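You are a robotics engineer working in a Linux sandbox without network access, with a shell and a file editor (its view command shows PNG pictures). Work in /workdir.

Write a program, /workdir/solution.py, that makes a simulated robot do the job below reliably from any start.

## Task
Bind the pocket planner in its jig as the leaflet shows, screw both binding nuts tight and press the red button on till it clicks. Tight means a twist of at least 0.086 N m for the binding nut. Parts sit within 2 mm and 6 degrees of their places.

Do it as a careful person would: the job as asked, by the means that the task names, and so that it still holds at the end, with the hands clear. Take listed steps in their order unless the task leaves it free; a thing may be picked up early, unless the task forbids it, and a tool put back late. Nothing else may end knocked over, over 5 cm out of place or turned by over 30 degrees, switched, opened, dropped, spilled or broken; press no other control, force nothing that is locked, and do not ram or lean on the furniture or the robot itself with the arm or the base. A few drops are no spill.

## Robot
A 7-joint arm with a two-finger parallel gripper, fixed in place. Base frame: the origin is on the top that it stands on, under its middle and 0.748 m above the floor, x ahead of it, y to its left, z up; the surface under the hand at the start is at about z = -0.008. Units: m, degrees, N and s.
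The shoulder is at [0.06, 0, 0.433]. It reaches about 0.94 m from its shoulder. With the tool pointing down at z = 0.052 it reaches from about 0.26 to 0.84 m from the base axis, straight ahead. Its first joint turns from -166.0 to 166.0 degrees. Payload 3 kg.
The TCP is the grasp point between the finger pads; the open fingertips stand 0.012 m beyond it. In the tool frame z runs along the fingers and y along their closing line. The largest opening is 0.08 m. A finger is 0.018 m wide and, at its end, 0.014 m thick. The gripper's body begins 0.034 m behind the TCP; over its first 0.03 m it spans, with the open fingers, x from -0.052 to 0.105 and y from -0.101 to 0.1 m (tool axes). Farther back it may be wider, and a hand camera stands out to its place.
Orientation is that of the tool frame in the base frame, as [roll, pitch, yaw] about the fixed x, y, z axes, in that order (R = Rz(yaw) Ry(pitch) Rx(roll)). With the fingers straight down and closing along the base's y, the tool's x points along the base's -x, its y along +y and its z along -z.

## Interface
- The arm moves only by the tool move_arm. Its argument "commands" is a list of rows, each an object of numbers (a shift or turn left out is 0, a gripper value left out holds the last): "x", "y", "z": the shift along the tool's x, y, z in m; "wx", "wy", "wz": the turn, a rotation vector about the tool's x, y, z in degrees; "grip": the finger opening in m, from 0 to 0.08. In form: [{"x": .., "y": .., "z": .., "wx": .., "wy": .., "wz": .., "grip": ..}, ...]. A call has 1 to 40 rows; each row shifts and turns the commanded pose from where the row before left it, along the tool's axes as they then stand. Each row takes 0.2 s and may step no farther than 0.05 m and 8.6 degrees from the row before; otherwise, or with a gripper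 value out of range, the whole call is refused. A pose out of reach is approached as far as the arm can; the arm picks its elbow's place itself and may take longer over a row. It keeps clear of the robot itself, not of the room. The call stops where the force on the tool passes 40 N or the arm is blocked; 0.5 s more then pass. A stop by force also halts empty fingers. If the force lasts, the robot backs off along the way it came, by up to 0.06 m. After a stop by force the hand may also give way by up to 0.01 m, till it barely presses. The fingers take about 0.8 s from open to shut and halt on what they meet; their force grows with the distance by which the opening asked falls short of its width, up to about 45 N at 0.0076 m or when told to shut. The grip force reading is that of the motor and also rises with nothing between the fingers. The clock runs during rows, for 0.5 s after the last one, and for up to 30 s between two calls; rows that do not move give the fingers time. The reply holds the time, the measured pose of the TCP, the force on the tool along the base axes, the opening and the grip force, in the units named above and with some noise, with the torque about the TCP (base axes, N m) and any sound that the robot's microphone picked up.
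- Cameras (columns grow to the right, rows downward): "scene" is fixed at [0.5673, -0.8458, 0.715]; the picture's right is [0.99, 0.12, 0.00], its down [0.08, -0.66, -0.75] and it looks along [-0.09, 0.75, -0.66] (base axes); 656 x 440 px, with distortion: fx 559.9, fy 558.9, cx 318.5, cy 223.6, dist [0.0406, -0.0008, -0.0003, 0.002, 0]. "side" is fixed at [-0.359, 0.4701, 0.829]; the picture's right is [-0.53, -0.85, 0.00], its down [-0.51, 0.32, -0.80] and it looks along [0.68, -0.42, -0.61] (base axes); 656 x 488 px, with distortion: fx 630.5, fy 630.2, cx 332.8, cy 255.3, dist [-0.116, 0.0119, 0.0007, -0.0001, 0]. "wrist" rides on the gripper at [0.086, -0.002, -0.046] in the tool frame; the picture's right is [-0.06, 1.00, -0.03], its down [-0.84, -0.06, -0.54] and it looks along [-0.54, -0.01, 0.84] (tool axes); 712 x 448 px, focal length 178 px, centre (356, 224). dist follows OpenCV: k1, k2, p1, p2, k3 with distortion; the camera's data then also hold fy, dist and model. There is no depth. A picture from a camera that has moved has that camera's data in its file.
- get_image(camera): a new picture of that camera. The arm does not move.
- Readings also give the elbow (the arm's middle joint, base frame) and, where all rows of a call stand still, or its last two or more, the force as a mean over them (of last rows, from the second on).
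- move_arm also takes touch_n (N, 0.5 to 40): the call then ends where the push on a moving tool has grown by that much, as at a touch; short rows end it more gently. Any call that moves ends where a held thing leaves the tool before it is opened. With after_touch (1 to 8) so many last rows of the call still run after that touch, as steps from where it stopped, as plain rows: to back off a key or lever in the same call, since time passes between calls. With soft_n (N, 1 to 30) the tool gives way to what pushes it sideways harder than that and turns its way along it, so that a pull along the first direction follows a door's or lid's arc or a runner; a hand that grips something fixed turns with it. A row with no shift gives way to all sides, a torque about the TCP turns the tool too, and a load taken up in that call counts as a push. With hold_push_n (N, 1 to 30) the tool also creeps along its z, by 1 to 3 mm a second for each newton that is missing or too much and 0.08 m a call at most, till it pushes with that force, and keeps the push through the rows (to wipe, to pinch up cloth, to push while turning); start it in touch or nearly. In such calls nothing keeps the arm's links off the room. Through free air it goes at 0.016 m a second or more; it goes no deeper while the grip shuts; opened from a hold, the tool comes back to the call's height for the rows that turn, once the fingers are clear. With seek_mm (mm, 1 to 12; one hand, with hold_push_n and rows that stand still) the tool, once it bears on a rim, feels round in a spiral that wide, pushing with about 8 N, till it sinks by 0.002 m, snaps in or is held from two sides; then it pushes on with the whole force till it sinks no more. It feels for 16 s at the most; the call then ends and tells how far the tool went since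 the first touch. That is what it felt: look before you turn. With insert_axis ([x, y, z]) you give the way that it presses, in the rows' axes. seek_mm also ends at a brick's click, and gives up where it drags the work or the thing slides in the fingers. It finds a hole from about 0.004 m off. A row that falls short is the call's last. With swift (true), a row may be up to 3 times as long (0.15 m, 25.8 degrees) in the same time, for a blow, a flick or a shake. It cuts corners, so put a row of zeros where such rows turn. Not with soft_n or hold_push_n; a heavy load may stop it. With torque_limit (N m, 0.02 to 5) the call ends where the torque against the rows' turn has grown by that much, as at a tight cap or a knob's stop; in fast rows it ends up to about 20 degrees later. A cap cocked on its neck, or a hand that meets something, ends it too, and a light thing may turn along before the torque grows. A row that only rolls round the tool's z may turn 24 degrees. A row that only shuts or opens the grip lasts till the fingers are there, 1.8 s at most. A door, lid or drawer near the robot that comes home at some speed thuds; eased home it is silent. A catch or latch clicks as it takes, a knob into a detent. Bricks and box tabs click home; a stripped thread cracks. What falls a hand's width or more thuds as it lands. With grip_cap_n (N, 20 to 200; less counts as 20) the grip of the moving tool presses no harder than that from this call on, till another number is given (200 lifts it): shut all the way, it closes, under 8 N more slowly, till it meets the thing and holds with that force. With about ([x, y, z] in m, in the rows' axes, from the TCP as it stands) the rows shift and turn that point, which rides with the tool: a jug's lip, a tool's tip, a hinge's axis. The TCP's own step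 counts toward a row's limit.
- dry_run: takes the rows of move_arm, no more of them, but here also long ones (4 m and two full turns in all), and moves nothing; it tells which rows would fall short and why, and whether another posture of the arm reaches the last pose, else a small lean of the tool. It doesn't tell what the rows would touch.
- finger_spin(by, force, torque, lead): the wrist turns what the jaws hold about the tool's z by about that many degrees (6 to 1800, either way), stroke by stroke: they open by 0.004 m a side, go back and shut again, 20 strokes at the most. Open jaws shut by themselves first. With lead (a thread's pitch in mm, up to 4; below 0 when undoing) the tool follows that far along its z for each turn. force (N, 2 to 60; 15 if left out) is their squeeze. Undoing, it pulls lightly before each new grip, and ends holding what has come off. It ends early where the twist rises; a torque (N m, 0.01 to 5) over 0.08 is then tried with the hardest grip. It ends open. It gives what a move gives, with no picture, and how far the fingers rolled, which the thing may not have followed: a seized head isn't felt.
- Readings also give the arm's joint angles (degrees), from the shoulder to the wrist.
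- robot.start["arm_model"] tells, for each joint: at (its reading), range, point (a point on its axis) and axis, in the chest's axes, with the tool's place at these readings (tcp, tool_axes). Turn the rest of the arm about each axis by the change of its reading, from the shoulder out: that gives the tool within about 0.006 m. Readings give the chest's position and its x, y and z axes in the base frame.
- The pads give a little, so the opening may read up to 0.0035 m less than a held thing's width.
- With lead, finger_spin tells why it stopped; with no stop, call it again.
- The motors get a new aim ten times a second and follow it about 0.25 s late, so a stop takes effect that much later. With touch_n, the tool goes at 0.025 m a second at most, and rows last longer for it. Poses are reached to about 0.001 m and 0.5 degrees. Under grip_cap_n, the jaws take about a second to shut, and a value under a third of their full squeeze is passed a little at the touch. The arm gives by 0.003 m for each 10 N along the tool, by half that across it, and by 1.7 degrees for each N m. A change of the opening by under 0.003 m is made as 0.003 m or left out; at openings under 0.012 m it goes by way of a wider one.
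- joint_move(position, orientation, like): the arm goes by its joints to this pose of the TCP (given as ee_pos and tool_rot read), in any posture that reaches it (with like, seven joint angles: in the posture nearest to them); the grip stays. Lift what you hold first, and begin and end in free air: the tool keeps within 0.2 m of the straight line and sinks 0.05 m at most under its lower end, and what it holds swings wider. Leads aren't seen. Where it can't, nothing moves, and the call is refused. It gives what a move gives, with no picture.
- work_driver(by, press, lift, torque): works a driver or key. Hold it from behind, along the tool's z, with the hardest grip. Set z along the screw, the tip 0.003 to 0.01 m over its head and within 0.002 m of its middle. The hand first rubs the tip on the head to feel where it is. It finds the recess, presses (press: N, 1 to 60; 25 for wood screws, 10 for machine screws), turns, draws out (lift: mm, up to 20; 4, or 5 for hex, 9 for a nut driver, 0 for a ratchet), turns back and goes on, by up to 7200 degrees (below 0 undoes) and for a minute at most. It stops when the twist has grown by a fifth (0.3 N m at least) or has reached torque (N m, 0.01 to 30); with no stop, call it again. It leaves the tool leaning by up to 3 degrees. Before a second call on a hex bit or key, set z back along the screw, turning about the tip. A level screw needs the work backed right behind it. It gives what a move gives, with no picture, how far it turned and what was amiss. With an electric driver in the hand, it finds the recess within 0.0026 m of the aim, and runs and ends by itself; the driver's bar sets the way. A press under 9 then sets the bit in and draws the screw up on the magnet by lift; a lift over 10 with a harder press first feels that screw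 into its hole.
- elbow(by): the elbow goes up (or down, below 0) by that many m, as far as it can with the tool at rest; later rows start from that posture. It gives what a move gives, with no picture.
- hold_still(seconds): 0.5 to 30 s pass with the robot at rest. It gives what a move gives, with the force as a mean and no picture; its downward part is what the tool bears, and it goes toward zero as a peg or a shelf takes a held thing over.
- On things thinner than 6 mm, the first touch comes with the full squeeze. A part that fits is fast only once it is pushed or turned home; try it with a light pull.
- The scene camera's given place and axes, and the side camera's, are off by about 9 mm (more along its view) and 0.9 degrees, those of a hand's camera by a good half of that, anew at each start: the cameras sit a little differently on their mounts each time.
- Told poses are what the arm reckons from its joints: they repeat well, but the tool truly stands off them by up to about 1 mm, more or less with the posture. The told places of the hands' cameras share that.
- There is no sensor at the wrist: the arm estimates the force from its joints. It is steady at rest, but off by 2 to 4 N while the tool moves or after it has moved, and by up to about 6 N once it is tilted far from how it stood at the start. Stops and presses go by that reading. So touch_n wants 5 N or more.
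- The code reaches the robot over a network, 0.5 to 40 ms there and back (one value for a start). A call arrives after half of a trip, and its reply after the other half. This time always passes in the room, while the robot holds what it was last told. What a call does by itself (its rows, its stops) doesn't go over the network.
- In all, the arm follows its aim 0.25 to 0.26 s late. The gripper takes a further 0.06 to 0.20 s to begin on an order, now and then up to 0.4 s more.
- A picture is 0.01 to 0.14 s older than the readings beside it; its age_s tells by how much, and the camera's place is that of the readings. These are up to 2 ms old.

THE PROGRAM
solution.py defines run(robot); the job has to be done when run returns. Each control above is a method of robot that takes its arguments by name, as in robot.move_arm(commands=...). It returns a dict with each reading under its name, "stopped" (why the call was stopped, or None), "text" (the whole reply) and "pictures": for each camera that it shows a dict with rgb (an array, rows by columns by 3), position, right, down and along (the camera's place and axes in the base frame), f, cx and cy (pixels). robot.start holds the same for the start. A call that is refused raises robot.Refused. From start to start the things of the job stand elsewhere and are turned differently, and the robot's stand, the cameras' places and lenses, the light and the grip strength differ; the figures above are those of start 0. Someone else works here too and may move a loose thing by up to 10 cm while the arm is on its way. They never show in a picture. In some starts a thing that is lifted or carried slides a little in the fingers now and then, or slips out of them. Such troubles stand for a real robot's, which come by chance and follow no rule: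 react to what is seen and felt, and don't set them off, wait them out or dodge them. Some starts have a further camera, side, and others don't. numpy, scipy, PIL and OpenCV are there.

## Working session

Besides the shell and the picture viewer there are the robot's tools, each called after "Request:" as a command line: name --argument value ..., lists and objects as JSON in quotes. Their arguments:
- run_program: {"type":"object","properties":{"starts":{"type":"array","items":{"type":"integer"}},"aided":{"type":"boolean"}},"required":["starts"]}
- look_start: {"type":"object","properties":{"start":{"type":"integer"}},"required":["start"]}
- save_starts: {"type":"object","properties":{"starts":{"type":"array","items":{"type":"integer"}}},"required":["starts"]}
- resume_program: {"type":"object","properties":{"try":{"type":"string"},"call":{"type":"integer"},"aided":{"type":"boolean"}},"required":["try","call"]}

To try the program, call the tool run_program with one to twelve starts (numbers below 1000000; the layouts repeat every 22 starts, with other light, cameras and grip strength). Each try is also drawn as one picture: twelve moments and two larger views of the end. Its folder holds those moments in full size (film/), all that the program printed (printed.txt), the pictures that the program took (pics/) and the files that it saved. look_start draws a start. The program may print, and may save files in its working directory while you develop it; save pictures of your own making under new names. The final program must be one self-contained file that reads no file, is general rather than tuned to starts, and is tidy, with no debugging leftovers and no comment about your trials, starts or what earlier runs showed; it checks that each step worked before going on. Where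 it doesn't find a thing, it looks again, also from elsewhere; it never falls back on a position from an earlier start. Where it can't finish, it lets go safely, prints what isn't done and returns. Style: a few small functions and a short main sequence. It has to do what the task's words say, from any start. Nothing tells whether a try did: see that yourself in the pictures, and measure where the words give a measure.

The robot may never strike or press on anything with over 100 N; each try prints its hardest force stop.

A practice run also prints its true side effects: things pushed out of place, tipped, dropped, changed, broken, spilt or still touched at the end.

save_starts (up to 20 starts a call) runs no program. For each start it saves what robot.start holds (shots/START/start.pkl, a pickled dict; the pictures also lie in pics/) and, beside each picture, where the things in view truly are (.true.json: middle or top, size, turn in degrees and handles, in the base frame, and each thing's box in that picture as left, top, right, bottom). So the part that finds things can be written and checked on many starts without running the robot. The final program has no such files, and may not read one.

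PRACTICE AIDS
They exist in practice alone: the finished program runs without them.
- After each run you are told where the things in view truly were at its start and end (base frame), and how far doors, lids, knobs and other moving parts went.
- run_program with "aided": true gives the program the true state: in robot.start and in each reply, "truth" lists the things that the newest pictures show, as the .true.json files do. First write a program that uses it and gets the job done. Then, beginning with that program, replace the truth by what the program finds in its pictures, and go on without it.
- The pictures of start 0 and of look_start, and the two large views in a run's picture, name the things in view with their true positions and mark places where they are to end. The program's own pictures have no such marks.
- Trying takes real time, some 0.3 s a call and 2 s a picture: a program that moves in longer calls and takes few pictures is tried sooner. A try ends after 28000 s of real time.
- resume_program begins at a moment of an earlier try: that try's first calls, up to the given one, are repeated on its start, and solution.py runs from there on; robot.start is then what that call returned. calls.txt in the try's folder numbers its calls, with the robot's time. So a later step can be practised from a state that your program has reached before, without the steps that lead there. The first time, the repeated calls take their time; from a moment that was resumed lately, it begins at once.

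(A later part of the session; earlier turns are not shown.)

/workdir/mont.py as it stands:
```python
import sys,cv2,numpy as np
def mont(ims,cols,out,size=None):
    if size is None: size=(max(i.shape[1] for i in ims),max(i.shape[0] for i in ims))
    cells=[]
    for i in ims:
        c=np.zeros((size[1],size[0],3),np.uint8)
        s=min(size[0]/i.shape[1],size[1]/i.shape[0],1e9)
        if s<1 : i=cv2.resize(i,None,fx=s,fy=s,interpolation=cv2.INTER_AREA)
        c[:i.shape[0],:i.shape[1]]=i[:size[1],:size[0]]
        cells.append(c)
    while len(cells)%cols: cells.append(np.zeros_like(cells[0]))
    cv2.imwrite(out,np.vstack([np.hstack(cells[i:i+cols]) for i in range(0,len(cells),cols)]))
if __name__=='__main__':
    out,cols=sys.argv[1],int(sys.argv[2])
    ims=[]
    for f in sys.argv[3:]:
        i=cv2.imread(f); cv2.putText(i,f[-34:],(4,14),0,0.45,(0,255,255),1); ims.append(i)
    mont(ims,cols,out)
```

View /workdir/tmp/a.png

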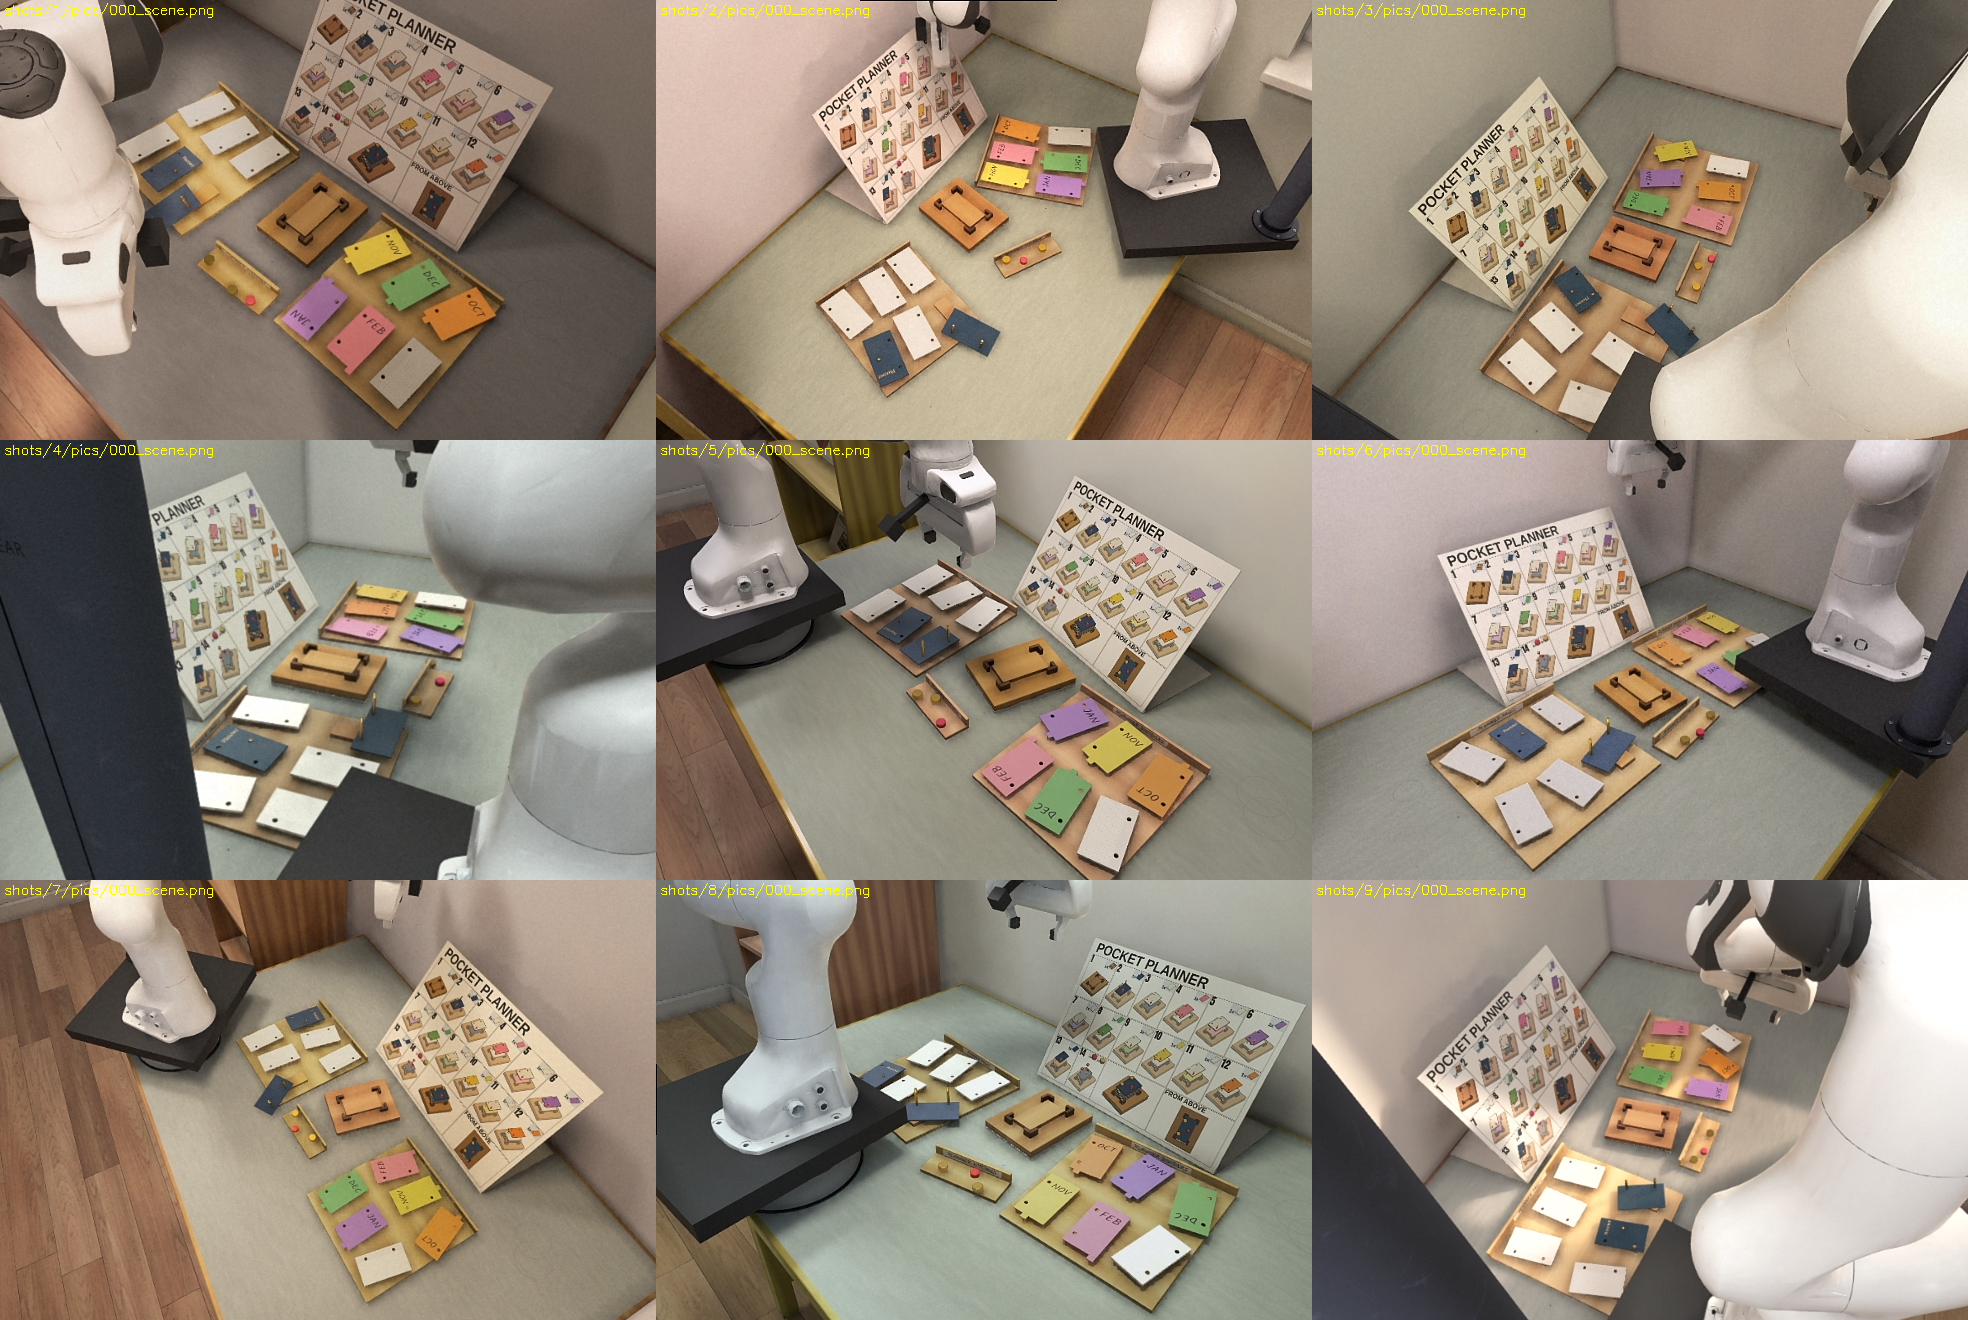

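```bash
cd /workdir && python3 mont.py tmp/a.png 3 shots/{10,11,12,13,14,15,16,17,18,19,20,21}/pics/000_scene.png; cat > truth.py <<'E'
import json,glob,pickle,numpy as np
def truth(s):
    out=[]
    for f in sorted(glob.glob(f'shots/{s}/pics/*.true.json')):
        for t in json.load(open(f))['things']:
            if not any(o['name']==t['name'] and o['centre']==t['centre'] for o in out): out.append(t)
    return out
if __name__=='__main__':
  for s in range(32):
    T=truth(s); d=pickle.load(open(f'shots/{s}/start.pkl','rb'))
    g=lambda n:[t for t in T if t['name']==n]
    j=g('binding jig')[0]; b=g('back cover')
    b=b[0] if b else None
    r=[np.hypot(*t['centre'][:2]) for t in T]
    print(s,len(T),list(d['pictures'])[2:],'ee',d['ee_pos'],d['tool_rot'][2],'jig',j['centre'],j['size'],j['yaw'],j['foot_top_z'],'back',b and (b['centre'],b['size'],b['yaw'],b['tilt']),'r %.2f %.2f'%(min(r),max(r)), [ (t['name'],t['tilt']) for t in T if t['tilt'] and t['name']!='back cover'])
E
python3 truth.py; python3 -c "
from truth import *
print(set(t['name'] for s in range(32) for t in truth(s)))
print(set((t['name'],tuple(t['size'])) for s in range(32) for t in truth(s)))"
```

```text
0 16 ['side'] ee [0.4707, -0.1169, 0.294] -180.0 jig [0.551, -0.026, 0.008] [0.117, 0.157, 0.032] 133.0 [-0.008, 0.024] back ([0.308, -0.072, 0.025], [0.055, 0.098, 0.041], 53.0, 13) r 0.23 0.84 []
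1 16 ['side'] ee [0.2996, -0.4108, 0.3456] 180.0 jig [0.524, -0.124, 0.011] [0.124, 0.165, 0.034] 130.0 [-0.006, 0.028] back ([0.264, -0.076, 0.027], [0.058, 0.103, 0.043], 119.0, 12) r 0.25 0.81 []
2 16 ['side'] ee [0.499, -0.2535, 0.2398] 179.9 jig [0.47, 0.03, 0.012] [0.127, 0.17, 0.035] -139.0 [-0.005, 0.03] back ([0.467, 0.334, 0.027], [0.059, 0.106, 0.045], -121.0, 9) r 0.24 0.77 []
3 16 ['side'] ee [0.4762, -0.0934, 0.2826] 180.0 jig [0.387, 0.348, 0.016] [0.119, 0.159, 0.033] 3.0 [0.0, 0.033] back ([0.25, 0.186, 0.031], [0.055, 0.099, 0.042], 161.0, 12) r 0.26 0.80 []
4 16 ['side'] ee [0.433, 0.219, 0.342] -180.0 jig [0.451, 0.393, 0.008] [0.124, 0.166, 0.034] 5.0 [-0.009, 0.025] back ([0.328, 0.251, 0.028], [0.058, 0.104, 0.044], -84.0, 0) r 0.31 0.89 []
5 16 ['side'] ee [0.2488, -0.3349, 0.2595] -180.0 jig [0.334, -0.434, 0.011] [0.126, 0.168, 0.035] -103.0 [-0.006, 0.028] back ([0.244, -0.27, 0.031], [0.059, 0.105, 0.044], 95.0, 0) r 0.25 0.83 []
6 16 ['side'] ee [0.5465, 0.1078, 0.3138] -180.0 jig [0.263, 0.355, 0.009] [0.116, 0.155, 0.032] -89.0 [-0.007, 0.025] back ([0.171, 0.498, 0.03], [0.054, 0.097, 0.041], -156.0, 0) r 0.21 0.75 []
7 16 ['side'] ee [0.5015, 0.2499, 0.3155] 180.0 jig [0.533, -0.07, 0.011] [0.117, 0.155, 0.032] -56.0 [-0.005, 0.027] back ([0.317, -0.105, 0.026], [0.054, 0.097, 0.041], 166.0, 11) r 0.23 0.83 []
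8 16 ['side'] ee [0.4683, -0.1278, 0.3141] -180.0 jig [0.358, -0.243, 0.015] [0.119, 0.158, 0.033] -97.0 [-0.002, 0.031] back ([0.243, -0.081, 0.035], [0.055, 0.099, 0.042], -136.0, 0) r 0.24 0.65 []
9 16 ['side'] ee [0.5094, 0.2325, 0.2918] -180.0 jig [0.362, 0.383, 0.012] [0.112, 0.149, 0.031] 16.0 [-0.003, 0.027] back ([0.201, 0.297, 0.032], [0.052, 0.093, 0.039], -147.0, 0) r 0.28 0.81 []
10 16 ['side'] ee [0.1658, 0.4999, 0.2867] -180.0 jig [0.471, 0.315, 0.012] [0.125, 0.167, 0.034] -2.0 [-0.006, 0.029] back ([0.346, 0.139, 0.023], [0.058, 0.104, 0.044], -173.0, 10) r 0.28 0.87 []
11 16 ['side'] ee [0.3864, -0.2533, 0.2987] -180.0 jig [0.432, -0.097, 0.011] [0.122, 0.163, 0.034] -157.0 [-0.006, 0.027] back ([0.505, 0.1, 0.03], [0.057, 0.102, 0.043], 37.0, 0) r 0.24 0.73 []
12 16 ['side'] ee [0.4653, 0.3107, 0.3151] -180.0 jig [0.478, 0.302, 0.015] [0.122, 0.163, 0.034] 15.0 [-0.002, 0.032] back ([0.356, 0.199, 0.036], [0.057, 0.102, 0.043], 49.0, 0) r 0.24 0.88 []
13 16 ['side'] ee [0.4636, -0.142, 0.3132] 179.8 jig [0.523, 0.24, 0.006] [0.114, 0.153, 0.031] -4.0 [-0.009, 0.022] back ([0.363, 0.123, 0.026], [0.053, 0.095, 0.04], -178.0, 17) r 0.24 0.86 []
14 16 ['side'] ee [0.1106, 0.3767, 0.3292] 180.0 jig [0.397, 0.371, 0.009] [0.111, 0.148, 0.031] 13.0 [-0.007, 0.024] back ([0.257, 0.272, 0.03], [0.052, 0.092, 0.039], 59.0, 0) r 0.25 0.84 []
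15 16 ['side'] ee [0.4744, -0.102, 0.306] -179.9 jig [0.535, -0.038, 0.017] [0.125, 0.167, 0.034] -42.0 [-0.001, 0.034] back ([0.349, -0.036, 0.038], [0.059, 0.105, 0.044], 126.0, 0) r 0.27 0.84 []
16 16 ['side'] ee [0.1297, 0.3919, 0.2439] 179.9 jig [0.35, 0.378, 0.007] [0.12, 0.161, 0.033] 8.0 [-0.009, 0.024] back ([0.212, 0.276, 0.029], [0.056, 0.1, 0.042], 10.0, 0) r 0.26 0.80 []
17 16 ['side'] ee [0.3706, -0.3146, 0.2837] 179.9 jig [0.538, -0.05, 0.01] [0.119, 0.158, 0.033] -59.0 [-0.006, 0.026] back ([0.314, -0.061, 0.027], [0.055, 0.099, 0.042], 156.0, 13) r 0.25 0.82 []
18 16 ['side'] ee [0.2364, 0.3653, 0.3186] 180.0 jig [0.479, 0.238, 0.017] [0.125, 0.166, 0.034] -9.0 [0.0, 0.034] back ([0.334, 0.081, 0.03], [0.058, 0.104, 0.044], 10.0, 8) r 0.26 0.85 []
19 16 ['side'] ee [0.1502, 0.5287, 0.2671] 180.0 jig [0.387, 0.378, 0.014] [0.119, 0.158, 0.033] -7.0 [-0.003, 0.03] back ([0.238, 0.275, 0.034], [0.055, 0.099, 0.042], 178.0, 0) r 0.27 0.82 [('binding nut', 90)]
20 16 ['side'] ee [0.5135, 0.2228, 0.3101] 180.0 jig [0.323, 0.322, 0.016] [0.118, 0.157, 0.032] -88.0 [0.0, 0.032] back ([0.14, 0.463, 0.029], [0.055, 0.098, 0.041], -47.0, 11) r 0.25 0.76 []
21 16 ['side'] ee [-0.0075, 0.4713, 0.2937] -179.8 jig [0.347, 0.305, 0.008] [0.126, 0.168, 0.035] -95.0 [-0.009, 0.025] back ([0.179, 0.516, 0.022], [0.059, 0.105, 0.044], -116.0, 9) r 0.26 0.80 []
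22 16 ['side'] ee [0.4409, -0.2776, 0.2571] 179.8 jig [0.551, -0.026, 0.008] [0.117, 0.157, 0.032] 133.0 [-0.008, 0.024] back ([0.308, -0.072, 0.025], [0.055, 0.098, 0.041], 53.0, 13) r 0.23 0.84 []
23 16 ['side'] ee [0.4814, -0.0957, 0.2591] 180.0 jig [0.524, -0.124, 0.011] [0.124, 0.165, 0.034] 130.0 [-0.006, 0.028] back ([0.264, -0.076, 0.027], [0.058, 0.103, 0.043], 119.0, 12) r 0.25 0.81 []
24 16 ['side'] ee [0.3615, 0.2962, 0.2994] 180.0 jig [0.47, 0.03, 0.012] [0.127, 0.17, 0.035] -139.0 [-0.005, 0.03] back ([0.467, 0.334, 0.027], [0.059, 0.106, 0.045], -121.0, 9) r 0.24 0.77 []
25 16 ['side'] ee [0.4733, 0.2737, 0.3284] -179.9 jig [0.386, 0.349, 0.016] [0.119, 0.159, 0.033] 3.0 [0.0, 0.033] back ([0.25, 0.186, 0.031], [0.055, 0.099, 0.042], 162.0, 12) r 0.26 0.80 []
26 16 ['side'] ee [0.0664, 0.5041, 0.3166] -179.9 jig [0.451, 0.393, 0.008] [0.124, 0.166, 0.034] 5.0 [-0.009, 0.025] back ([0.328, 0.251, 0.028], [0.058, 0.104, 0.044], -84.0, 0) r 0.31 0.89 []
27 16 ['side'] ee [0.4542, -0.1706, 0.3075] -180.0 jig [0.334, -0.434, 0.011] [0.126, 0.168, 0.035] -103.0 [-0.006, 0.028] back ([0.244, -0.27, 0.031], [0.059, 0.105, 0.044], 95.0, 0) r 0.25 0.83 []
28 16 ['side'] ee [0.4819, 0.1757, 0.3366] 179.9 jig [0.263, 0.355, 0.009] [0.116, 0.155, 0.032] -89.0 [-0.007, 0.025] back ([0.171, 0.498, 0.03], [0.054, 0.097, 0.041], -156.0, 0) r 0.21 0.75 []
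29 16 ['side'] ee [0.3085, -0.3375, 0.2772] -180.0 jig [0.533, -0.07, 0.011] [0.117, 0.155, 0.032] -56.0 [-0.005, 0.027] back ([0.317, -0.105, 0.026], [0.054, 0.097, 0.041], 166.0, 11) r 0.23 0.83 []
30 16 ['side'] ee [0.1485, -0.4877, 0.2812] 179.9 jig [0.358, -0.243, 0.015] [0.119, 0.158, 0.033] -97.0 [-0.002, 0.031] back ([0.243, -0.081, 0.035], [0.055, 0.099, 0.042], -136.0, 0) r 0.24 0.65 []
31 16 ['side'] ee [0.0079, 0.3768, 0.3207] 180.0 jig [0.362, 0.383, 0.012] [0.112, 0.149, 0.031] 16.0 [-0.003, 0.027] back ([0.201, 0.297, 0.032], [0.052, 0.093, 0.039], -147.0, 0) r 0.28 0.81 []
{'cover button', 'binding jig', 'green divider', 'front cover', 'page block', 'yellow divider', 'pink divider', 'binding nut', 'orange divider', 'back cover', 'purple divider'}
{('front cover', (0.055, 0.098, 0.006)), ('orange divider', (0.052, 0.1, 0.001)), ('binding jig', (0.114, 0.153, 0.031)), ('binding jig', (0.111, 0.148, 0.031)), ('back cover', (0.057, 0.102, 0.043)), ('orange divider', (0.056, 0.108, 0.002)), ('yellow divider', (0.059, 0.113, 0.002)), ('binding jig', (0.122, 0.163, 0.034)), ('orange divider', (0.053, 0.103, 0.002)), ('pink divider', (0.055, 0.106, 0.002)), ('binding nut', (0.019, 0.019, 0.012)), ('green divider', (0.057, 0.11, 0.002)), ('yellow divider', (0.055, 0.106, 0.002)), ('pink divider', (0.055, 0.107, 0.002)), ('yellow divider', (0.055, 0.107, 0.002)), ('yellow divider', (0.052, 0.101, 0.001)), ('front cover', (0.056, 0.1, 0.007)), ('green divider', (0.052, 0.1, 0.001)), ('green divider', (0.056, 0.108, 0.002)), ('green divider', (0.053, 0.103, 0.002)), ('binding jig', (0.119, 0.158, 0.033)), ('pink divider', (0.054, 0.105, 0.002)), ('page block', (0.053, 0.095, 0.004)), ('pink divider', (0.057, 0.11, 0.002)), ('yellow divider', (0.054, 0.105, 0.002)), ('binding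 jig', (0.125, 0.166, 0.034)), ('binding nut', (0.017, 0.017, 0.01)), ('purple divider', (0.058, 0.111, 0.002)), ('binding jig', (0.125, 0.167, 0.034)), ('purple divider', (0.058, 0.112, 0.002)), ('pink divider', (0.056, 0.108, 0.002)), ('purple divider', (0.059, 0.114, 0.002)), ('back cover', (0.052, 0.092, 0.039)), ('page block', (0.058, 0.104, 0.004)), ('back cover', (0.053, 0.095, 0.04)), ('orange divider', (0.058, 0.111, 0.002)), ('back cover', (0.052, 0.093, 0.039)), ('binding jig', (0.117, 0.155, 0.032)), ('cover button', (0.017, 0.017, 0.01)), ('orange divider', (0.058, 0.112, 0.002)), ('front cover', (0.058, 0.104, 0.007)), ('orange divider', (0.059, 0.114, 0.002)), ('back cover', (0.059, 0.106, 0.045)), ('back cover', (0.058, 0.103, 0.043)), ('page block', (0.055, 0.098, 0.004)), ('page block', (0.056, 0.1, 0.004)), ('green divider', (0.058, 0.111, 0.002)), ('front cover', (0.057, 0.102, 0.007)), ('purple divider', (0.059, 0.113, 0.002)), ('green divider', (0.058, 0.112, 0.002)), ('page block', (0.058, 0.103, 0.004)), ('front cover', (0.054, 0.097, 0.006)), ('green divider', (0.059, 0.114, 0.002)), ('purple divider', (0.055, 0.106, 0.002)), ('page block', (0.059, 0.105, 0.004)), ('yellow divider', (0.057, 0.11, 0.002)), ('binding nut', (0.018, 0.018, 0.011)), ('purple divider', (0.055, 0.107, 0.002)), ('page block', (0.059, 0.106, 0.004)), ('pink divider', (0.052, 0.1, 0.001)), ('purple divider', (0.052, 0.101, 0.001)), ('orange divider', (0.059, 0.113, 0.002)), ('pink divider', (0.053, 0.103, 0.002)), ('front cover', (0.059, 0.105, 0.007)), ('binding jig', (0.118, 0.157, 0.032)), ('yellow divider', (0.052, 0.1, 0.001)), ('front cover', (0.052, 0.092, 0.006)), ('binding jig', (0.12, 0.161, 0.033)), ('page block', (0.054, 0.097, 0.004)), ('yellow divider', (0.056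, 0.108, 0.002)), ('yellow divider', (0.053, 0.103, 0.002)), ('orange divider', (0.055, 0.106, 0.002)), ('front cover', (0.059, 0.106, 0.007)), ('front cover', (0.052, 0.093, 0.006)), ('purple divider', (0.054, 0.105, 0.002)), ('binding nut', (0.019, 0.019, 0.011)), ('orange divider', (0.055, 0.107, 0.002)), ('back cover', (0.059, 0.105, 0.044)), ('orange divider', (0.052, 0.101, 0.001)), ('binding jig', (0.119, 0.159, 0.033)), ('green divider', (0.059, 0.113, 0.002)), ('front cover', (0.055, 0.099, 0.006)), ('binding jig', (0.112, 0.149, 0.031)), ('green divider', (0.055, 0.106, 0.002)), ('binding jig', (0.117, 0.157, 0.032)), ('orange divider', (0.054, 0.105, 0.002)), ('back cover', (0.058, 0.104, 0.044)), ('back cover', (0.056, 0.1, 0.042)), ('back cover', (0.055, 0.098, 0.041)), ('binding nut', (0.017, 0.017, 0.011)), ('green divider', (0.055, 0.107, 0.002)), ('green divider', (0.052, 0.101, 0.001)), ('front cover', (0.058, 0.103, 0.007)), ('back cover', (0.055, 0.099, 0.042)), ('binding jig', (0.116, 0.155, 0.032)), ('pink divider', (0.058, 0.111, 0.002)), ('green divider', (0.054, 0.105, 0.002)), ('binding jig', (0.127, 0.17, 0.035)), ('yellow divider', (0.058, 0.111, 0.002)), ('pink divider', (0.058, 0.112, 0.002)), ('cover button', (0.015, 0.015, 0.009)), ('front cover', (0.053, 0.095, 0.006)), ('pink divider', (0.052, 0.101, 0.001)), ('binding jig', (0.126, 0.168, 0.035)), ('cover button', (0.016, 0.016, 0.009)), ('page block', (0.057, 0.102, 0.004)), ('pink divider', (0.059, 0.114, 0.002)), ('yellow divider', (0.058, 0.112, 0.002)), ('binding jig', (0.124, 0.165, 0.034)), ('back cover', (0.054, 0.097, 0.041)), ('purple divider', (0.057, 0.11, 0.002)), ('yellow divider', (0.059, 0.114, 0.002)), ('binding jig', (0.124, 0.166, 0.034)), ('page block', (0.052, 0.092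, 0.004)), ('page block', (0.052, 0.093, 0.004)), ('purple divider', (0.052, 0.1, 0.001)), ('purple divider', (0.056, 0.108, 0.002)), ('purple divider', (0.053, 0.103, 0.002)), ('orange divider', (0.057, 0.11, 0.002)), ('page block', (0.055, 0.099, 0.004)), ('pink divider', (0.059, 0.113, 0.002))}
```

View /workdir/tmp/a.png

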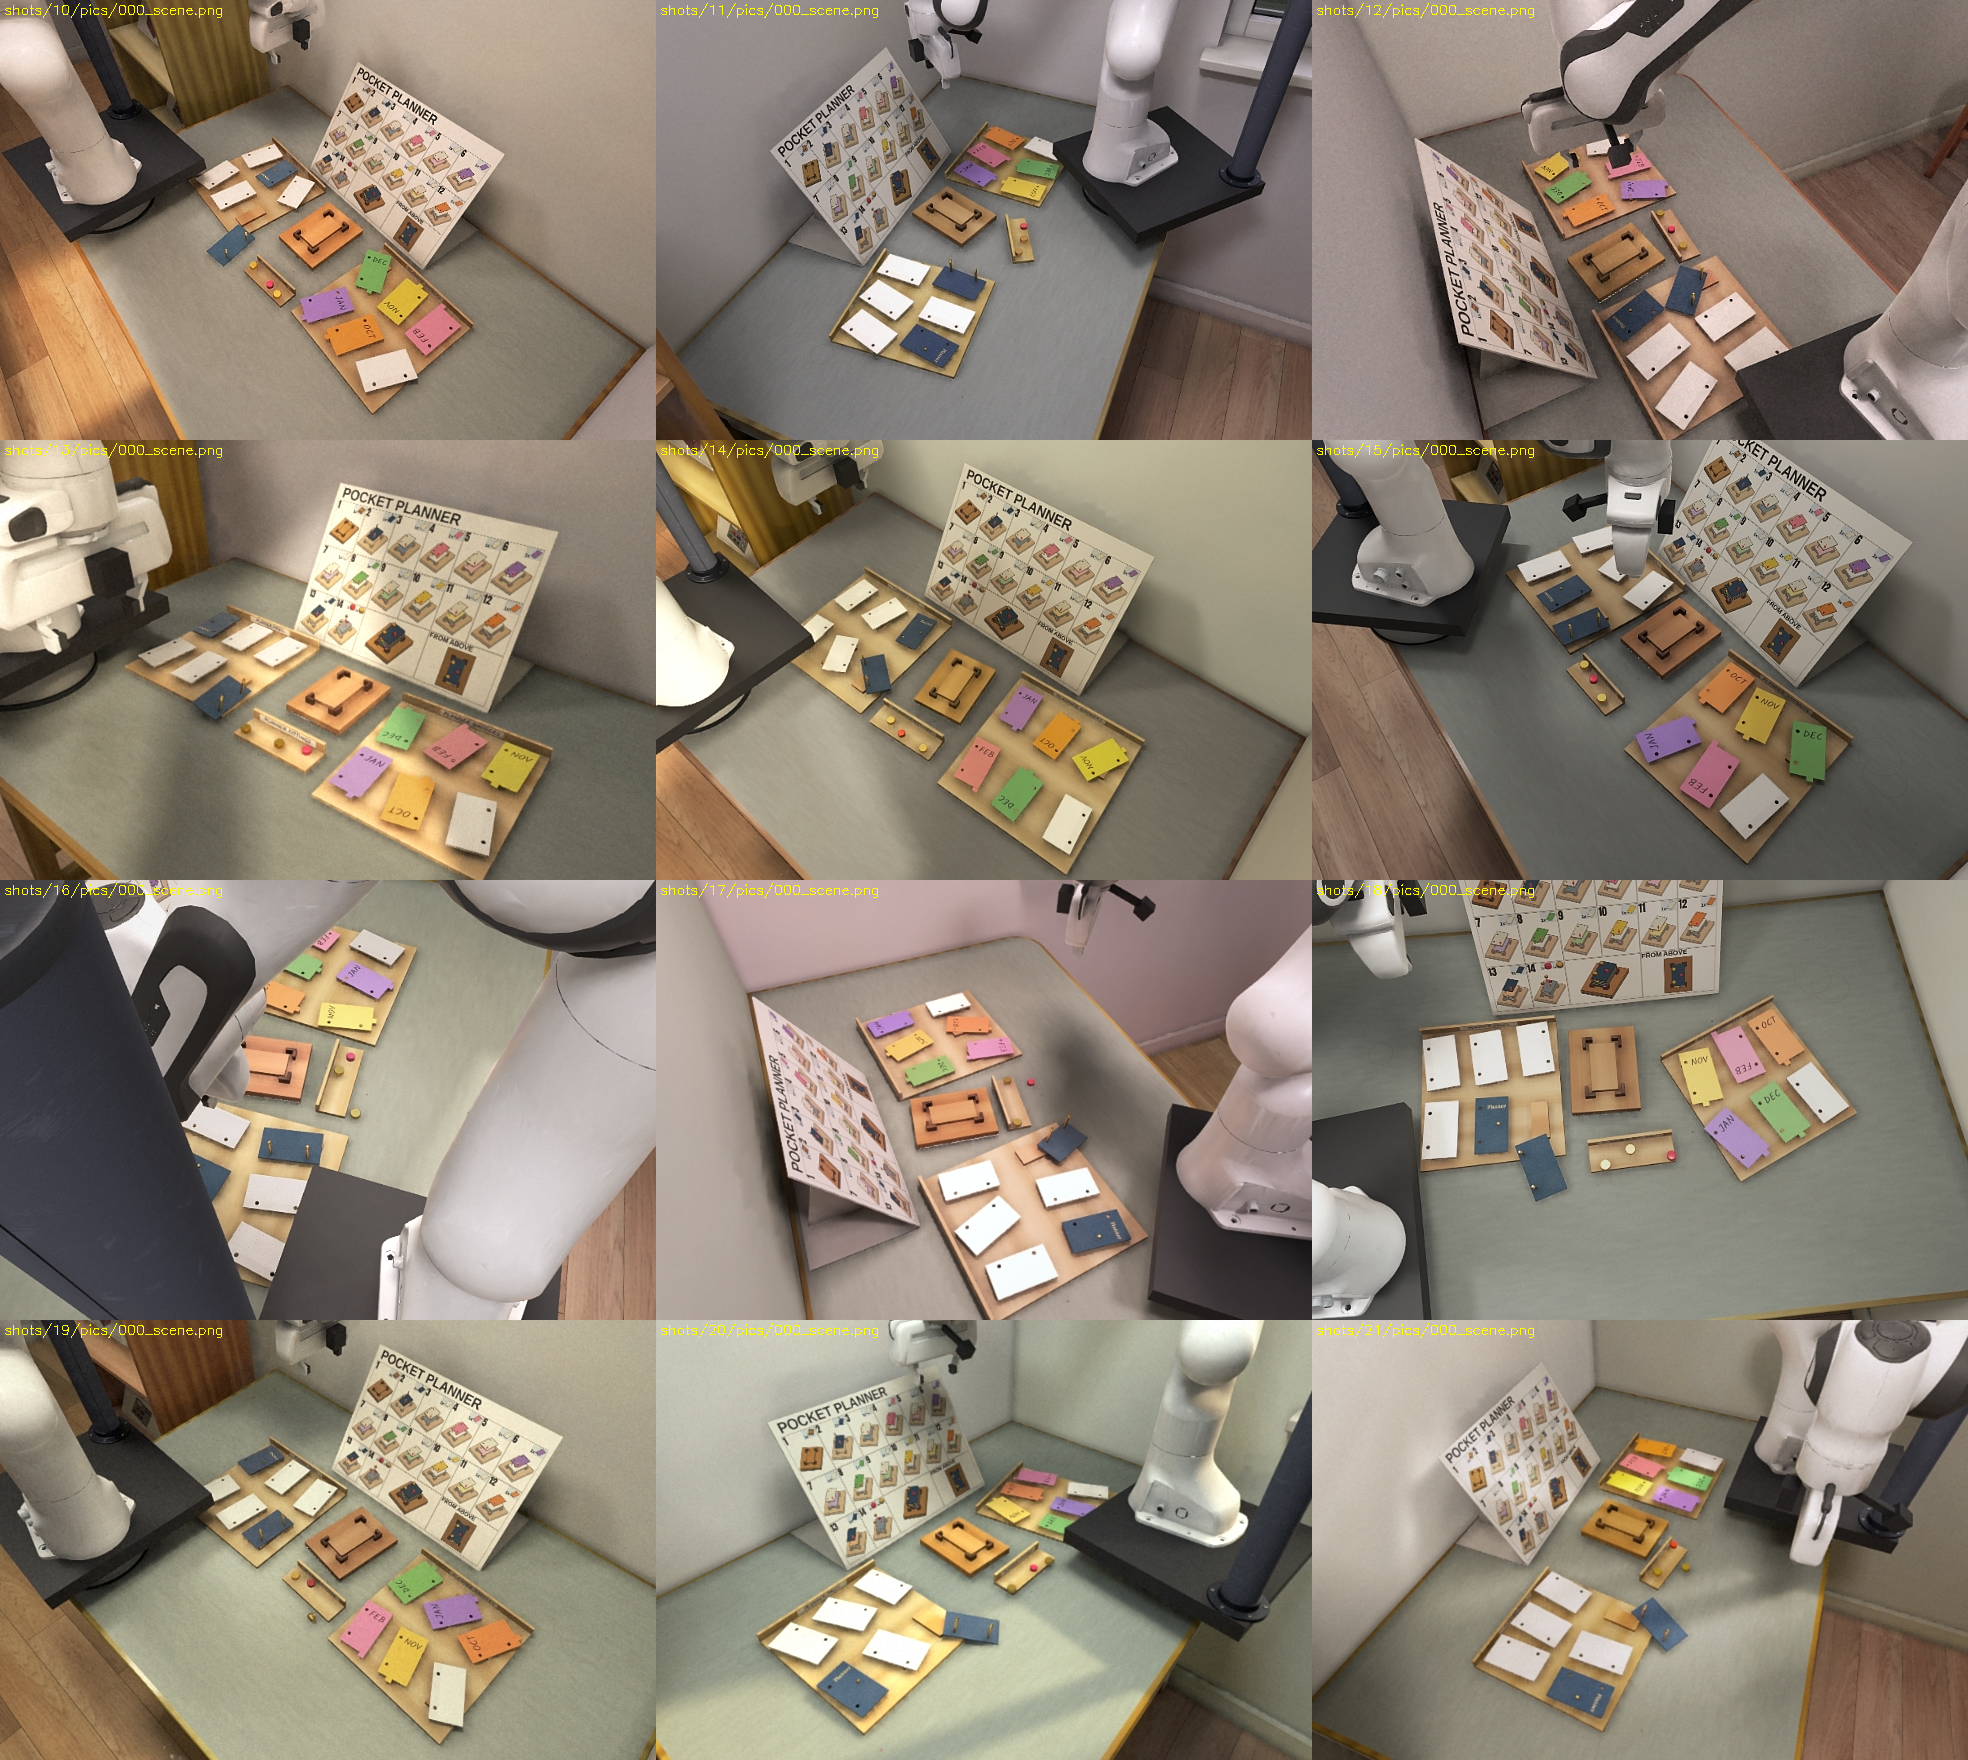

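```bash
cd /workdir && python3 -c "
from truth import *
for s in range(22):
    T=truth(s); o=[]
    for t in T:
        c=np.array(t['centre']); v=c[:2]-[.06,0]; r=np.hypot(*v); a=np.degrees(np.arctan2(v[1],v[0]))
        rel=(t['yaw']+90-a+90)%180-90
        if r>0.74 or r<0.25: o.append('%s r%.2f (%.2f,%.2f) rel%d'%(t['name'][:6],r,c[0],c[1],rel))
    print(s,'; '.join(o))
for s in range(22):
    print(s,[(t['name'][-6:],t['foot_top_z'],t['tilt']) for t in truth(s) if 'nut' in t['name'] or 'butt' in t['name'] or 'jig' in t['name'] or 'back' in t['name'] or 'pink' in t['name']])
"
cat > solution.py <<'E'
import numpy as np, pickle
from scipy.spatial.transform import Rotation as Rot
LOG=[]
def pose(r): return np.array(r['ee_pos']), Rot.from_euler('xyz',r['tool_rot'],degrees=True).as_matrix()
def down(yaw,lean=0):
    c,s=np.cos(np.radians(yaw)),np.sin(np.radians(yaw))
    return np.array([[c,s,0],[s,-c,0],[0,0,-1.]])@Rot.from_euler('y',lean,degrees=True).as_matrix()
class A:
    def __init__(s,robot):
        s.r=robot; s.last=robot.start; s.p,s.R=pose(s.last)
    def go(s,p,R,**k):
        p=np.array(p); w=Rot.from_matrix(s.R.T@R).as_rotvec(degrees=True)
        n=int(max(1,np.ceil(np.linalg.norm(p-s.p)/0.04),np.ceil(np.linalg.norm(w)/8)))
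        rows=[];Rc=s.R
        for i in range(n):
            d=Rc.T@(p-s.p)/n
            rows.append(dict(x=d[0],y=d[1],z=d[2],wx=w[0]/n,wy=w[1]/n,wz=w[2]/n))
            Rc=Rc@Rot.from_rotvec(w/n,degrees=True).as_matrix()
        s.last=s.r.move_arm(commands=rows,**k); s.p,s.R=p,R
        q,Q=pose(s.last)
        print('go',n,np.round((q-p)*1e3,2),np.round(Rot.from_matrix(R.T@Q).as_rotvec(degrees=True),2),s.last['stopped'],s.last['joint angles'],s.last['clock'],list(s.last['pictures']))
    def pic(s,cam='wrist'):
        r=s.r.get_image(camera=cam)
        if not LOG: print(r['text'],r.keys()); print(s.last['text'])
        LOG.append((s.last,r))
def run(robot):
    a=A(robot); T=robot.start['truth']
    print(T if not isinstance(T,list) else T[0])
    if isinstance(T,dict): T=T['things']
    g=lambda n:[t for t in T if t['name']==n][0]
    j=g('binding jig'); c=np.array(j['centre'])
    y0=j['yaw']-90
    for dy,h,lean,back in [(0,.2,20,0),(0,.08,0,0),(0,.04,0,-.04),(-50,.06,0,-.02),(-100,.06,0,-.02),(0,.04,0,0.03)]:
        R=down(y0+dy,lean); a.go(c+[0,0,h]+back*down(y0+dy)[:,0],R); a.pic()
    for n in ['back cover','front cover','binding nut','cover button','orange divider']:
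        t=g(n); c=np.array(t['centre']); c[2]=t['foot_top_z'][1]
        a.go(a.p+[0,0,.06],a.R)
        for dy,h,back in [(-30,.09,-.02),(-30,.03,-.05),(-30,.022,0.02)]:
            R=down(y0+dy); a.go(c+[0,0,h+(0.02 if n in('binding nut','cover button') else 0)]+back*R[:,0],R); a.pic()
    a.pic('scene');a.pic('side')
    print(robot.dry_run(commands=[dict(x=-.6)])['text'])
    print(robot.dry_run(commands=[dict(z=-.1)]))
    pickle.dump(LOG,open('log.pkl','wb'))
E
```

```text
0 page b r0.77 (0.74,-0.36) rel-53; pink d r0.78 (0.81,-0.23) rel50; page b r0.18 (0.21,0.09) rel8; front  r0.22 (0.28,0.03) rel23
1 back c r0.22 (0.26,-0.08) rel49; page b r0.19 (0.23,0.09) rel0; orange r0.76 (0.73,-0.35) rel45; front  r0.21 (0.27,0.02) rel30
2 page b r0.23 (0.19,-0.19) rel46; purple r0.18 (0.24,-0.04) rel-3; green  r0.19 (0.22,-0.11) rel24
3 yellow r0.75 (0.70,0.39) rel-81
4 page b r0.79 (0.79,0.30) rel75; yellow r0.83 (0.77,0.43) rel62; orange r0.76 (0.69,0.42) rel69
5 page b r0.78 (0.22,-0.76) rel-76; page b r0.20 (0.23,-0.10) rel40; orange r0.81 (0.35,-0.75) rel81
6 page b r0.15 (0.21,0.02) rel-16; purple r0.23 (0.19,0.19) rel-56; green  r0.18 (0.20,0.11) rel-45
7 page b r0.17 (0.23,0.06) rel31; page b r0.23 (0.29,0.01) rel42; orange r0.77 (0.77,-0.31) rel-89
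8 back c r0.20 (0.24,-0.08) rel-22; page b r0.18 (0.24,0.02) rel-3; front  r0.22 (0.26,0.09) rel-17; bindin r0.22 (0.15,-0.20) rel59
9 pink d r0.77 (0.66,0.47) rel77
10 pink d r0.81 (0.81,0.31) rel61; page b r0.76 (0.80,0.18) rel48
11 green  r0.20 (0.17,-0.16) rel10; page b r0.22 (0.11,-0.22) rel15; yellow r0.21 (0.24,-0.11) rel-18; cover  r0.24 (0.30,0.01) rel62
12 page b r0.79 (0.82,0.21) rel62; green  r0.74 (0.72,0.33) rel85; page b r0.19 (0.19,0.14) rel57; yellow r0.82 (0.81,0.34) rel-84
13 page b r0.77 (0.82,0.10) rel-83; page b r0.21 (0.17,0.17) rel22; yellow r0.80 (0.83,0.23) rel71
14 page b r0.75 (0.74,0.30) rel78; page b r0.25 (0.07,0.24) rel12; yellow r0.79 (0.71,0.44) rel36
15 page b r0.74 (0.70,-0.38) rel76; green  r0.78 (0.79,-0.27) rel-76; page b r0.21 (0.24,0.12) rel1; front  r0.24 (0.30,0.05) rel32
16 pink d r0.75 (0.70,0.40) rel41
17 purple r0.77 (0.78,-0.27) rel70; page b r0.23 (0.29,0.04) rel23; front  r0.20 (0.23,0.11) rel0
18 page b r0.22 (0.18,0.19) rel22; page b r0.79 (0.84,0.10) rel-76; orange r0.78 (0.81,0.23) rel-88
19 orange r0.77 (0.72,0.40) rel35
20 purple r0.19 (0.25,0.04) rel9; green  r0.20 (0.22,0.11) rel-18; page b r0.22 (0.27,-0.05) rel46
21 page b r0.77 (0.40,0.69) rel-64; green  r0.22 (0.27,0.07) rel-22; page b r0.20 (0.26,-0.01) rel-1
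0 [('ng jig', [-0.008, 0.024], 0), (' cover', [-0.002, 0.052], 13), ('ivider', [0.009, 0.01], 0), ('ng nut', [0.0, 0.011], 0), ('ng nut', [0.0, 0.011], 0), ('button', [0.0, 0.009], 0)]
1 [('ng jig', [-0.006, 0.028], 0), (' cover', [-0.006, 0.059], 12), ('ivider', [0.01, 0.011], 0), ('ng nut', [0.001, 0.013], 0), ('ng nut', [0.001, 0.013], 0), ('button', [0.001, 0.011], 0)]
2 [('ng jig', [-0.005, 0.03], 0), (' cover', [-0.005, 0.058], 9), ('ivider', [0.01, 0.011], 0), ('ng nut', [0.002, 0.014], 0), ('ng nut', [0.002, 0.014], 0), ('button', [0.002, 0.012], 0)]
3 [('ng jig', [0.0, 0.033], 0), (' cover', [0.0, 0.063], 12), ('ivider', [0.016, 0.018], 0), ('ng nut', [0.008, 0.019], 0), ('ng nut', [0.008, 0.019], 0), ('button', [0.008, 0.017], 0)]
4 [('ng jig', [-0.009, 0.025], 0), (' cover', [0.006, 0.05], 0), ('ivider', [0.006, 0.008], 0), ('ng nut', [-0.002, 0.01], 0), ('ng nut', [-0.009, 0.002], 0), ('button', [-0.002, 0.008], 0)]
5 [('ng jig', [-0.006, 0.028], 0), (' cover', [0.009, 0.053], 0), ('ivider', [0.009, 0.011], 0), ('ng nut', [0.001, 0.013], 0), ('ng nut', [0.001, 0.013], 0), ('button', [0.001, 0.011], 0)]
6 [('ng jig', [-0.007, 0.025], 0), (' cover', [0.01, 0.051], 0), ('ivider', [0.01, 0.011], 0), ('ng nut', [0.002, 0.012], 0), ('ng nut', [0.002, 0.012], 0), ('button', [0.002, 0.011], 0)]
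7 [('ng jig', [-0.005, 0.027], 0), (' cover', [-0.005, 0.057], 11), ('ivider', [0.01, 0.012], 0), ('ng nut', [0.004, 0.014], 0), ('ng nut', [0.004, 0.014], 0), ('button', [0.004, 0.013], 0)]
8 [('ng jig', [-0.002, 0.031], 0), (' cover', [0.014, 0.056], 0), ('ivider', [0.014, 0.015], 0), ('ng nut', [0.006, 0.017], 0), ('ng nut', [0.006, 0.017], 0), ('button', [0.006, 0.015], 0)]
9 [('ng jig', [-0.003, 0.027], 0), (' cover', [0.013, 0.052], 0), ('ivider', [0.013, 0.014], 0), ('ng nut', [0.005, 0.015], 0), ('ng nut', [0.005, 0.015], 0), ('button', [0.005, 0.013], 0)]
10 [('ng jig', [-0.006, 0.029], 0), (' cover', [-0.006, 0.051], 10), ('ivider', [0.01, 0.012], 0), ('ng nut', [0.003, 0.014], 0), ('ng nut', [0.003, 0.014], 0), ('button', [0.003, 0.012], 0)]
11 [('ng jig', [-0.006, 0.027], 0), (' cover', [0.009, 0.052], 0), ('ivider', [0.009, 0.01], 0), ('ng nut', [0.002, 0.013], 0), ('ng nut', [0.002, 0.013], 0), ('button', [0.002, 0.012], 0)]
12 [('ng jig', [-0.002, 0.032], 0), (' cover', [0.015, 0.057], 0), ('ivider', [0.015, 0.016], 0), ('ng nut', [0.006, 0.017], 0), ('ng nut', [0.006, 0.017], 0), ('button', [0.006, 0.015], 0)]
13 [('ng jig', [-0.009, 0.022], 0), (' cover', [-0.002, 0.054], 17), ('ivider', [0.006, 0.008], 0), ('ng nut', [-0.001, 0.009], 0), ('ng nut', [-0.001, 0.009], 0), ('button', [-0.001, 0.008], 0)]
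14 [('ng jig', [-0.007, 0.024], 0), (' cover', [0.01, 0.049], 0), ('ivider', [0.01, 0.012], 0), ('ng nut', [0.002, 0.012], 0), ('ng nut', [0.002, 0.012], 0), ('button', [0.002, 0.01], 0)]
15 [('ng jig', [-0.001, 0.034], 0), (' cover', [0.016, 0.06], 0), ('ivider', [0.016, 0.018], 0), ('ng nut', [0.008, 0.019], 0), ('ng nut', [0.008, 0.019], 0), ('button', [0.008, 0.017], 0)]
16 [('ng jig', [-0.009, 0.024], 0), (' cover', [0.007, 0.05], 0), ('ivider', [0.007, 0.009], 0), ('ng nut', [-0.009, 0.002], 0), ('ng nut', [-0.001, 0.01], 0), ('button', [-0.001, 0.008], 0)]
17 [('ng jig', [-0.006, 0.026], 0), (' cover', [-0.006, 0.06], 13), ('ivider', [0.01, 0.012], 0), ('ng nut', [0.001, 0.012], 0), ('ng nut', [0.001, 0.012], 0), ('button', [-0.006, 0.003], 0)]
18 [('ng jig', [0.0, 0.034], 0), (' cover', [0.0, 0.059], 8), ('ivider', [0.015, 0.017], 0), ('ng nut', [0.008, 0.019], 0), ('ng nut', [0.008, 0.019], 0), ('button', [0.008, 0.017], 0)]
19 [('ng jig', [-0.003, 0.03], 0), (' cover', [0.013, 0.055], 0), ('ivider', [0.013, 0.015], 0), ('ng nut', [0.006, 0.017], 0), ('ng nut', [-0.006, 0.017], 90), ('button', [0.006, 0.015], 0)]
20 [('ng jig', [0.0, 0.032], 0), (' cover', [0.0, 0.058], 11), ('ivider', [0.015, 0.017], 0), ('ng nut', [0.008, 0.019], 0), ('ng nut', [0.008, 0.019], 0), ('button', [0.008, 0.017], 0)]
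21 [('ng jig', [-0.009, 0.025], 0), (' cover', [-0.009, 0.053], 9), ('ivider', [0.006, 0.008], 0), ('ng nut', [-0.009, 0.002], 0), ('ng nut', [-0.002, 0.01], 0), ('button', [-0.002, 0.008], 0)]
```

Request:
run_program --starts '[15]' --aided true

```text
start 15: the program ran to its end; ended at 34 s after 51 calls; force stops 0; side effects: none; picture: runs/003_start15/film.png
truly, at the start (base frame, m): binding jig middle [0.535, -0.038, 0.017], turned -42.0 degrees; back cover middle [0.349, -0.036, 0.038], turned 126.0 degrees; page block middle [0.34, 0.224, 0.018], turned 121.0 degrees; pink divider middle [0.628, -0.329, 0.017], turned 151.0 degrees; page block middle [0.408, 0.155, 0.018], turned 150.0 degrees; purple divider middle [0.552, -0.272, 0.017], turned 120.0 degrees; page block middle [0.699, -0.378, 0.018], turned 136.0 degrees; green divider middle [0.794, -0.269, 0.017], turned -7.0 degrees; page block middle [0.236, 0.123, 0.018], turned 126.0 degrees; yellow divider middle [0.712, -0.208, 0.017], turned -23.0 degrees; page block middle [0.475, 0.079, 0.018], turned 147.0 degrees; orange divider middle [0.648, -0.154, 0.017], turned -36.0 degrees; front cover middle [0.296, 0.049, 0.02], turned 134.0 degrees; binding nut middle [0.372, -0.132, 0.013], turned -25.0 degrees; binding nut middle [0.418, -0.204, 0.013], turned 103.0 degrees; cover button middle [0.395, -0.161, 0.012], turned -90.0 degrees
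truly, at the end (base frame, m): binding jig middle [0.525, -0.097, 0.017], turned -42.0 degrees; back cover middle [0.349, -0.036, 0.038], turned 126.0 degrees; page block middle [0.34, 0.224, 0.018], turned 121.0 degrees; pink divider middle [0.628, -0.329, 0.017], turned 151.0 degrees; page block middle [0.408, 0.155, 0.018], turned 150.0 degrees; purple divider middle [0.552, -0.272, 0.017], turned 120.0 degrees; page block middle [0.699, -0.378, 0.018], turned 136.0 degrees; green divider middle [0.794, -0.269, 0.017], turned -7.0 degrees; page block middle [0.236, 0.123, 0.018], turned 126.0 degrees; yellow divider middle [0.712, -0.208, 0.017], turned -23.0 degrees; page block middle [0.475, 0.079, 0.018], turned 147.0 degrees; orange divider middle [0.648, -0.154, 0.017], turned -36.0 degrees; front cover middle [0.296, 0.049, 0.02], turned 134.0 degrees; binding nut middle [0.372, -0.132, 0.013], turned -25.0 degrees; binding nut middle [0.418, -0.204, 0.013], turned 103.0 degrees; cover button middle [0.395, -0.161, 0.012], turned -90.0 degrees
0.381 m and 0.0 degrees; no clear posture reaches the last pose from here)
{'stopped': None, 'text': 'every row is in reach', 'every row is in reach': '', 'truth': [{'name': 'binding jig', 'centre': [0.525, -0.097, 0.017], 'size': [0.125, 0.167, 0.034], 'yaw': -42.0, 'tilt': 0, 'foot_top_z': [-0.001, 0.034]}, {'name': 'back cover', 'centre': [0.349, -0.036, 0.038], 'size': [0.059, 0.105, 0.044], 'yaw': 126.0, 'tilt': 0, 'foot_top_z': [0.016, 0.06]}, {'name': 'page block', 'centre': [0.34, 0.224, 0.018], 'size': [0.059, 0.105, 0.004], 'yaw': 121.0, 'tilt': 0, 'foot_top_z': [0.016, 0.021]}, {'name': 'pink divider', 'centre': [0.628, -0.329, 0.017], 'size': [0.059, 0.113, 0.002], 'yaw': 151.0, 'tilt': 0, 'foot_top_z': [0.016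, 0.018]}, {'name': 'page block', 'centre': [0.408, 0.155, 0.018], 'size': [0.059, 0.105, 0.004], 'yaw': 150.0, 'tilt': 0, 'foot_top_z': [0.016, 0.021]}, {'name': 'purple divider', 'centre': [0.552, -0.272, 0.017], 'size': [0.059, 0.113, 0.002], 'yaw': 120.0, 'tilt': 0, 'foot_top_z': [0.016, 0.018]}, {'name': 'page block', 'centre': [0.699, -0.378, 0.018], 'size': [0.059, 0.105, 0.004], 'yaw': 136.0, 'tilt': 0, 'foot_top_z': [0.016, 0.021]}, {'name': 'green divider', 'centre': [0.794, -0.269, 0.017], 'size': [0.059, 0.113, 0.002], 'yaw': -7.0, 'tilt': 0, 'foot_top_z': [0.016, 0.018]}, {'name': 'page block', 'centre': [0.236, 0.123, 0.018], 'size': [0.059, 0.105, 0.004], 'yaw': 126.0, 'tilt': 0, 'foot_top_z': [0.016, 0.021]}, {'name': 'yellow divider', 'centre': [0.712, -0.208, 0.017], 'size': [0.059, 0.113, 0.002], 'yaw': -23.0, 'tilt': 0, 'foot_top_z': [0.016, 0.018]}, {'name': 'page block', 'centre': [0.475, 0.079, 0.018], 'size': [0.059, 0.105, 0.004], 'yaw': 147.0, 'tilt': 0, 'foot_top_z': [0.016, 0.021]}, {'name': 'orange divider', 'centre': [0.648, -0.154, 0.017], 'size': [0.059, 0.113, 0.002], 'yaw': -36.0, 'tilt': 0, 'foot_top_z': [0.016, 0.018]}, {'name': 'front cover', 'centre': [0.296, 0.049, 0.02], 'size': [0.059, 0.105, 0.007], 'yaw': 134.0, 'tilt': 0, 'foot_top_z': [0.016, 0.023]}, {'name': 'binding nut', 'centre': [0.372, -0.132, 0.013], 'size': [0.019, 0.019, 0.011], 'yaw': -25.0, 'tilt': 0, 'foot_top_z': [0.008, 0.019]}, {'name': 'binding nut', 'centre': [0.418, -0.204, 0.013], 'size': [0.019, 0.019, 0.011], 'yaw': 103.0, 'tilt': 0, 'foot_top_z': [0.008, 0.019]}, {'name': 'cover button', 'centre': [0.395, -0.161, 0.012], 'size': [0.017, 0.017, 0.01], 'yaw': -90.0, 'tilt': 0, 'foot_top_z': [0.008, 0.017]}], 'pictures': {}}
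```

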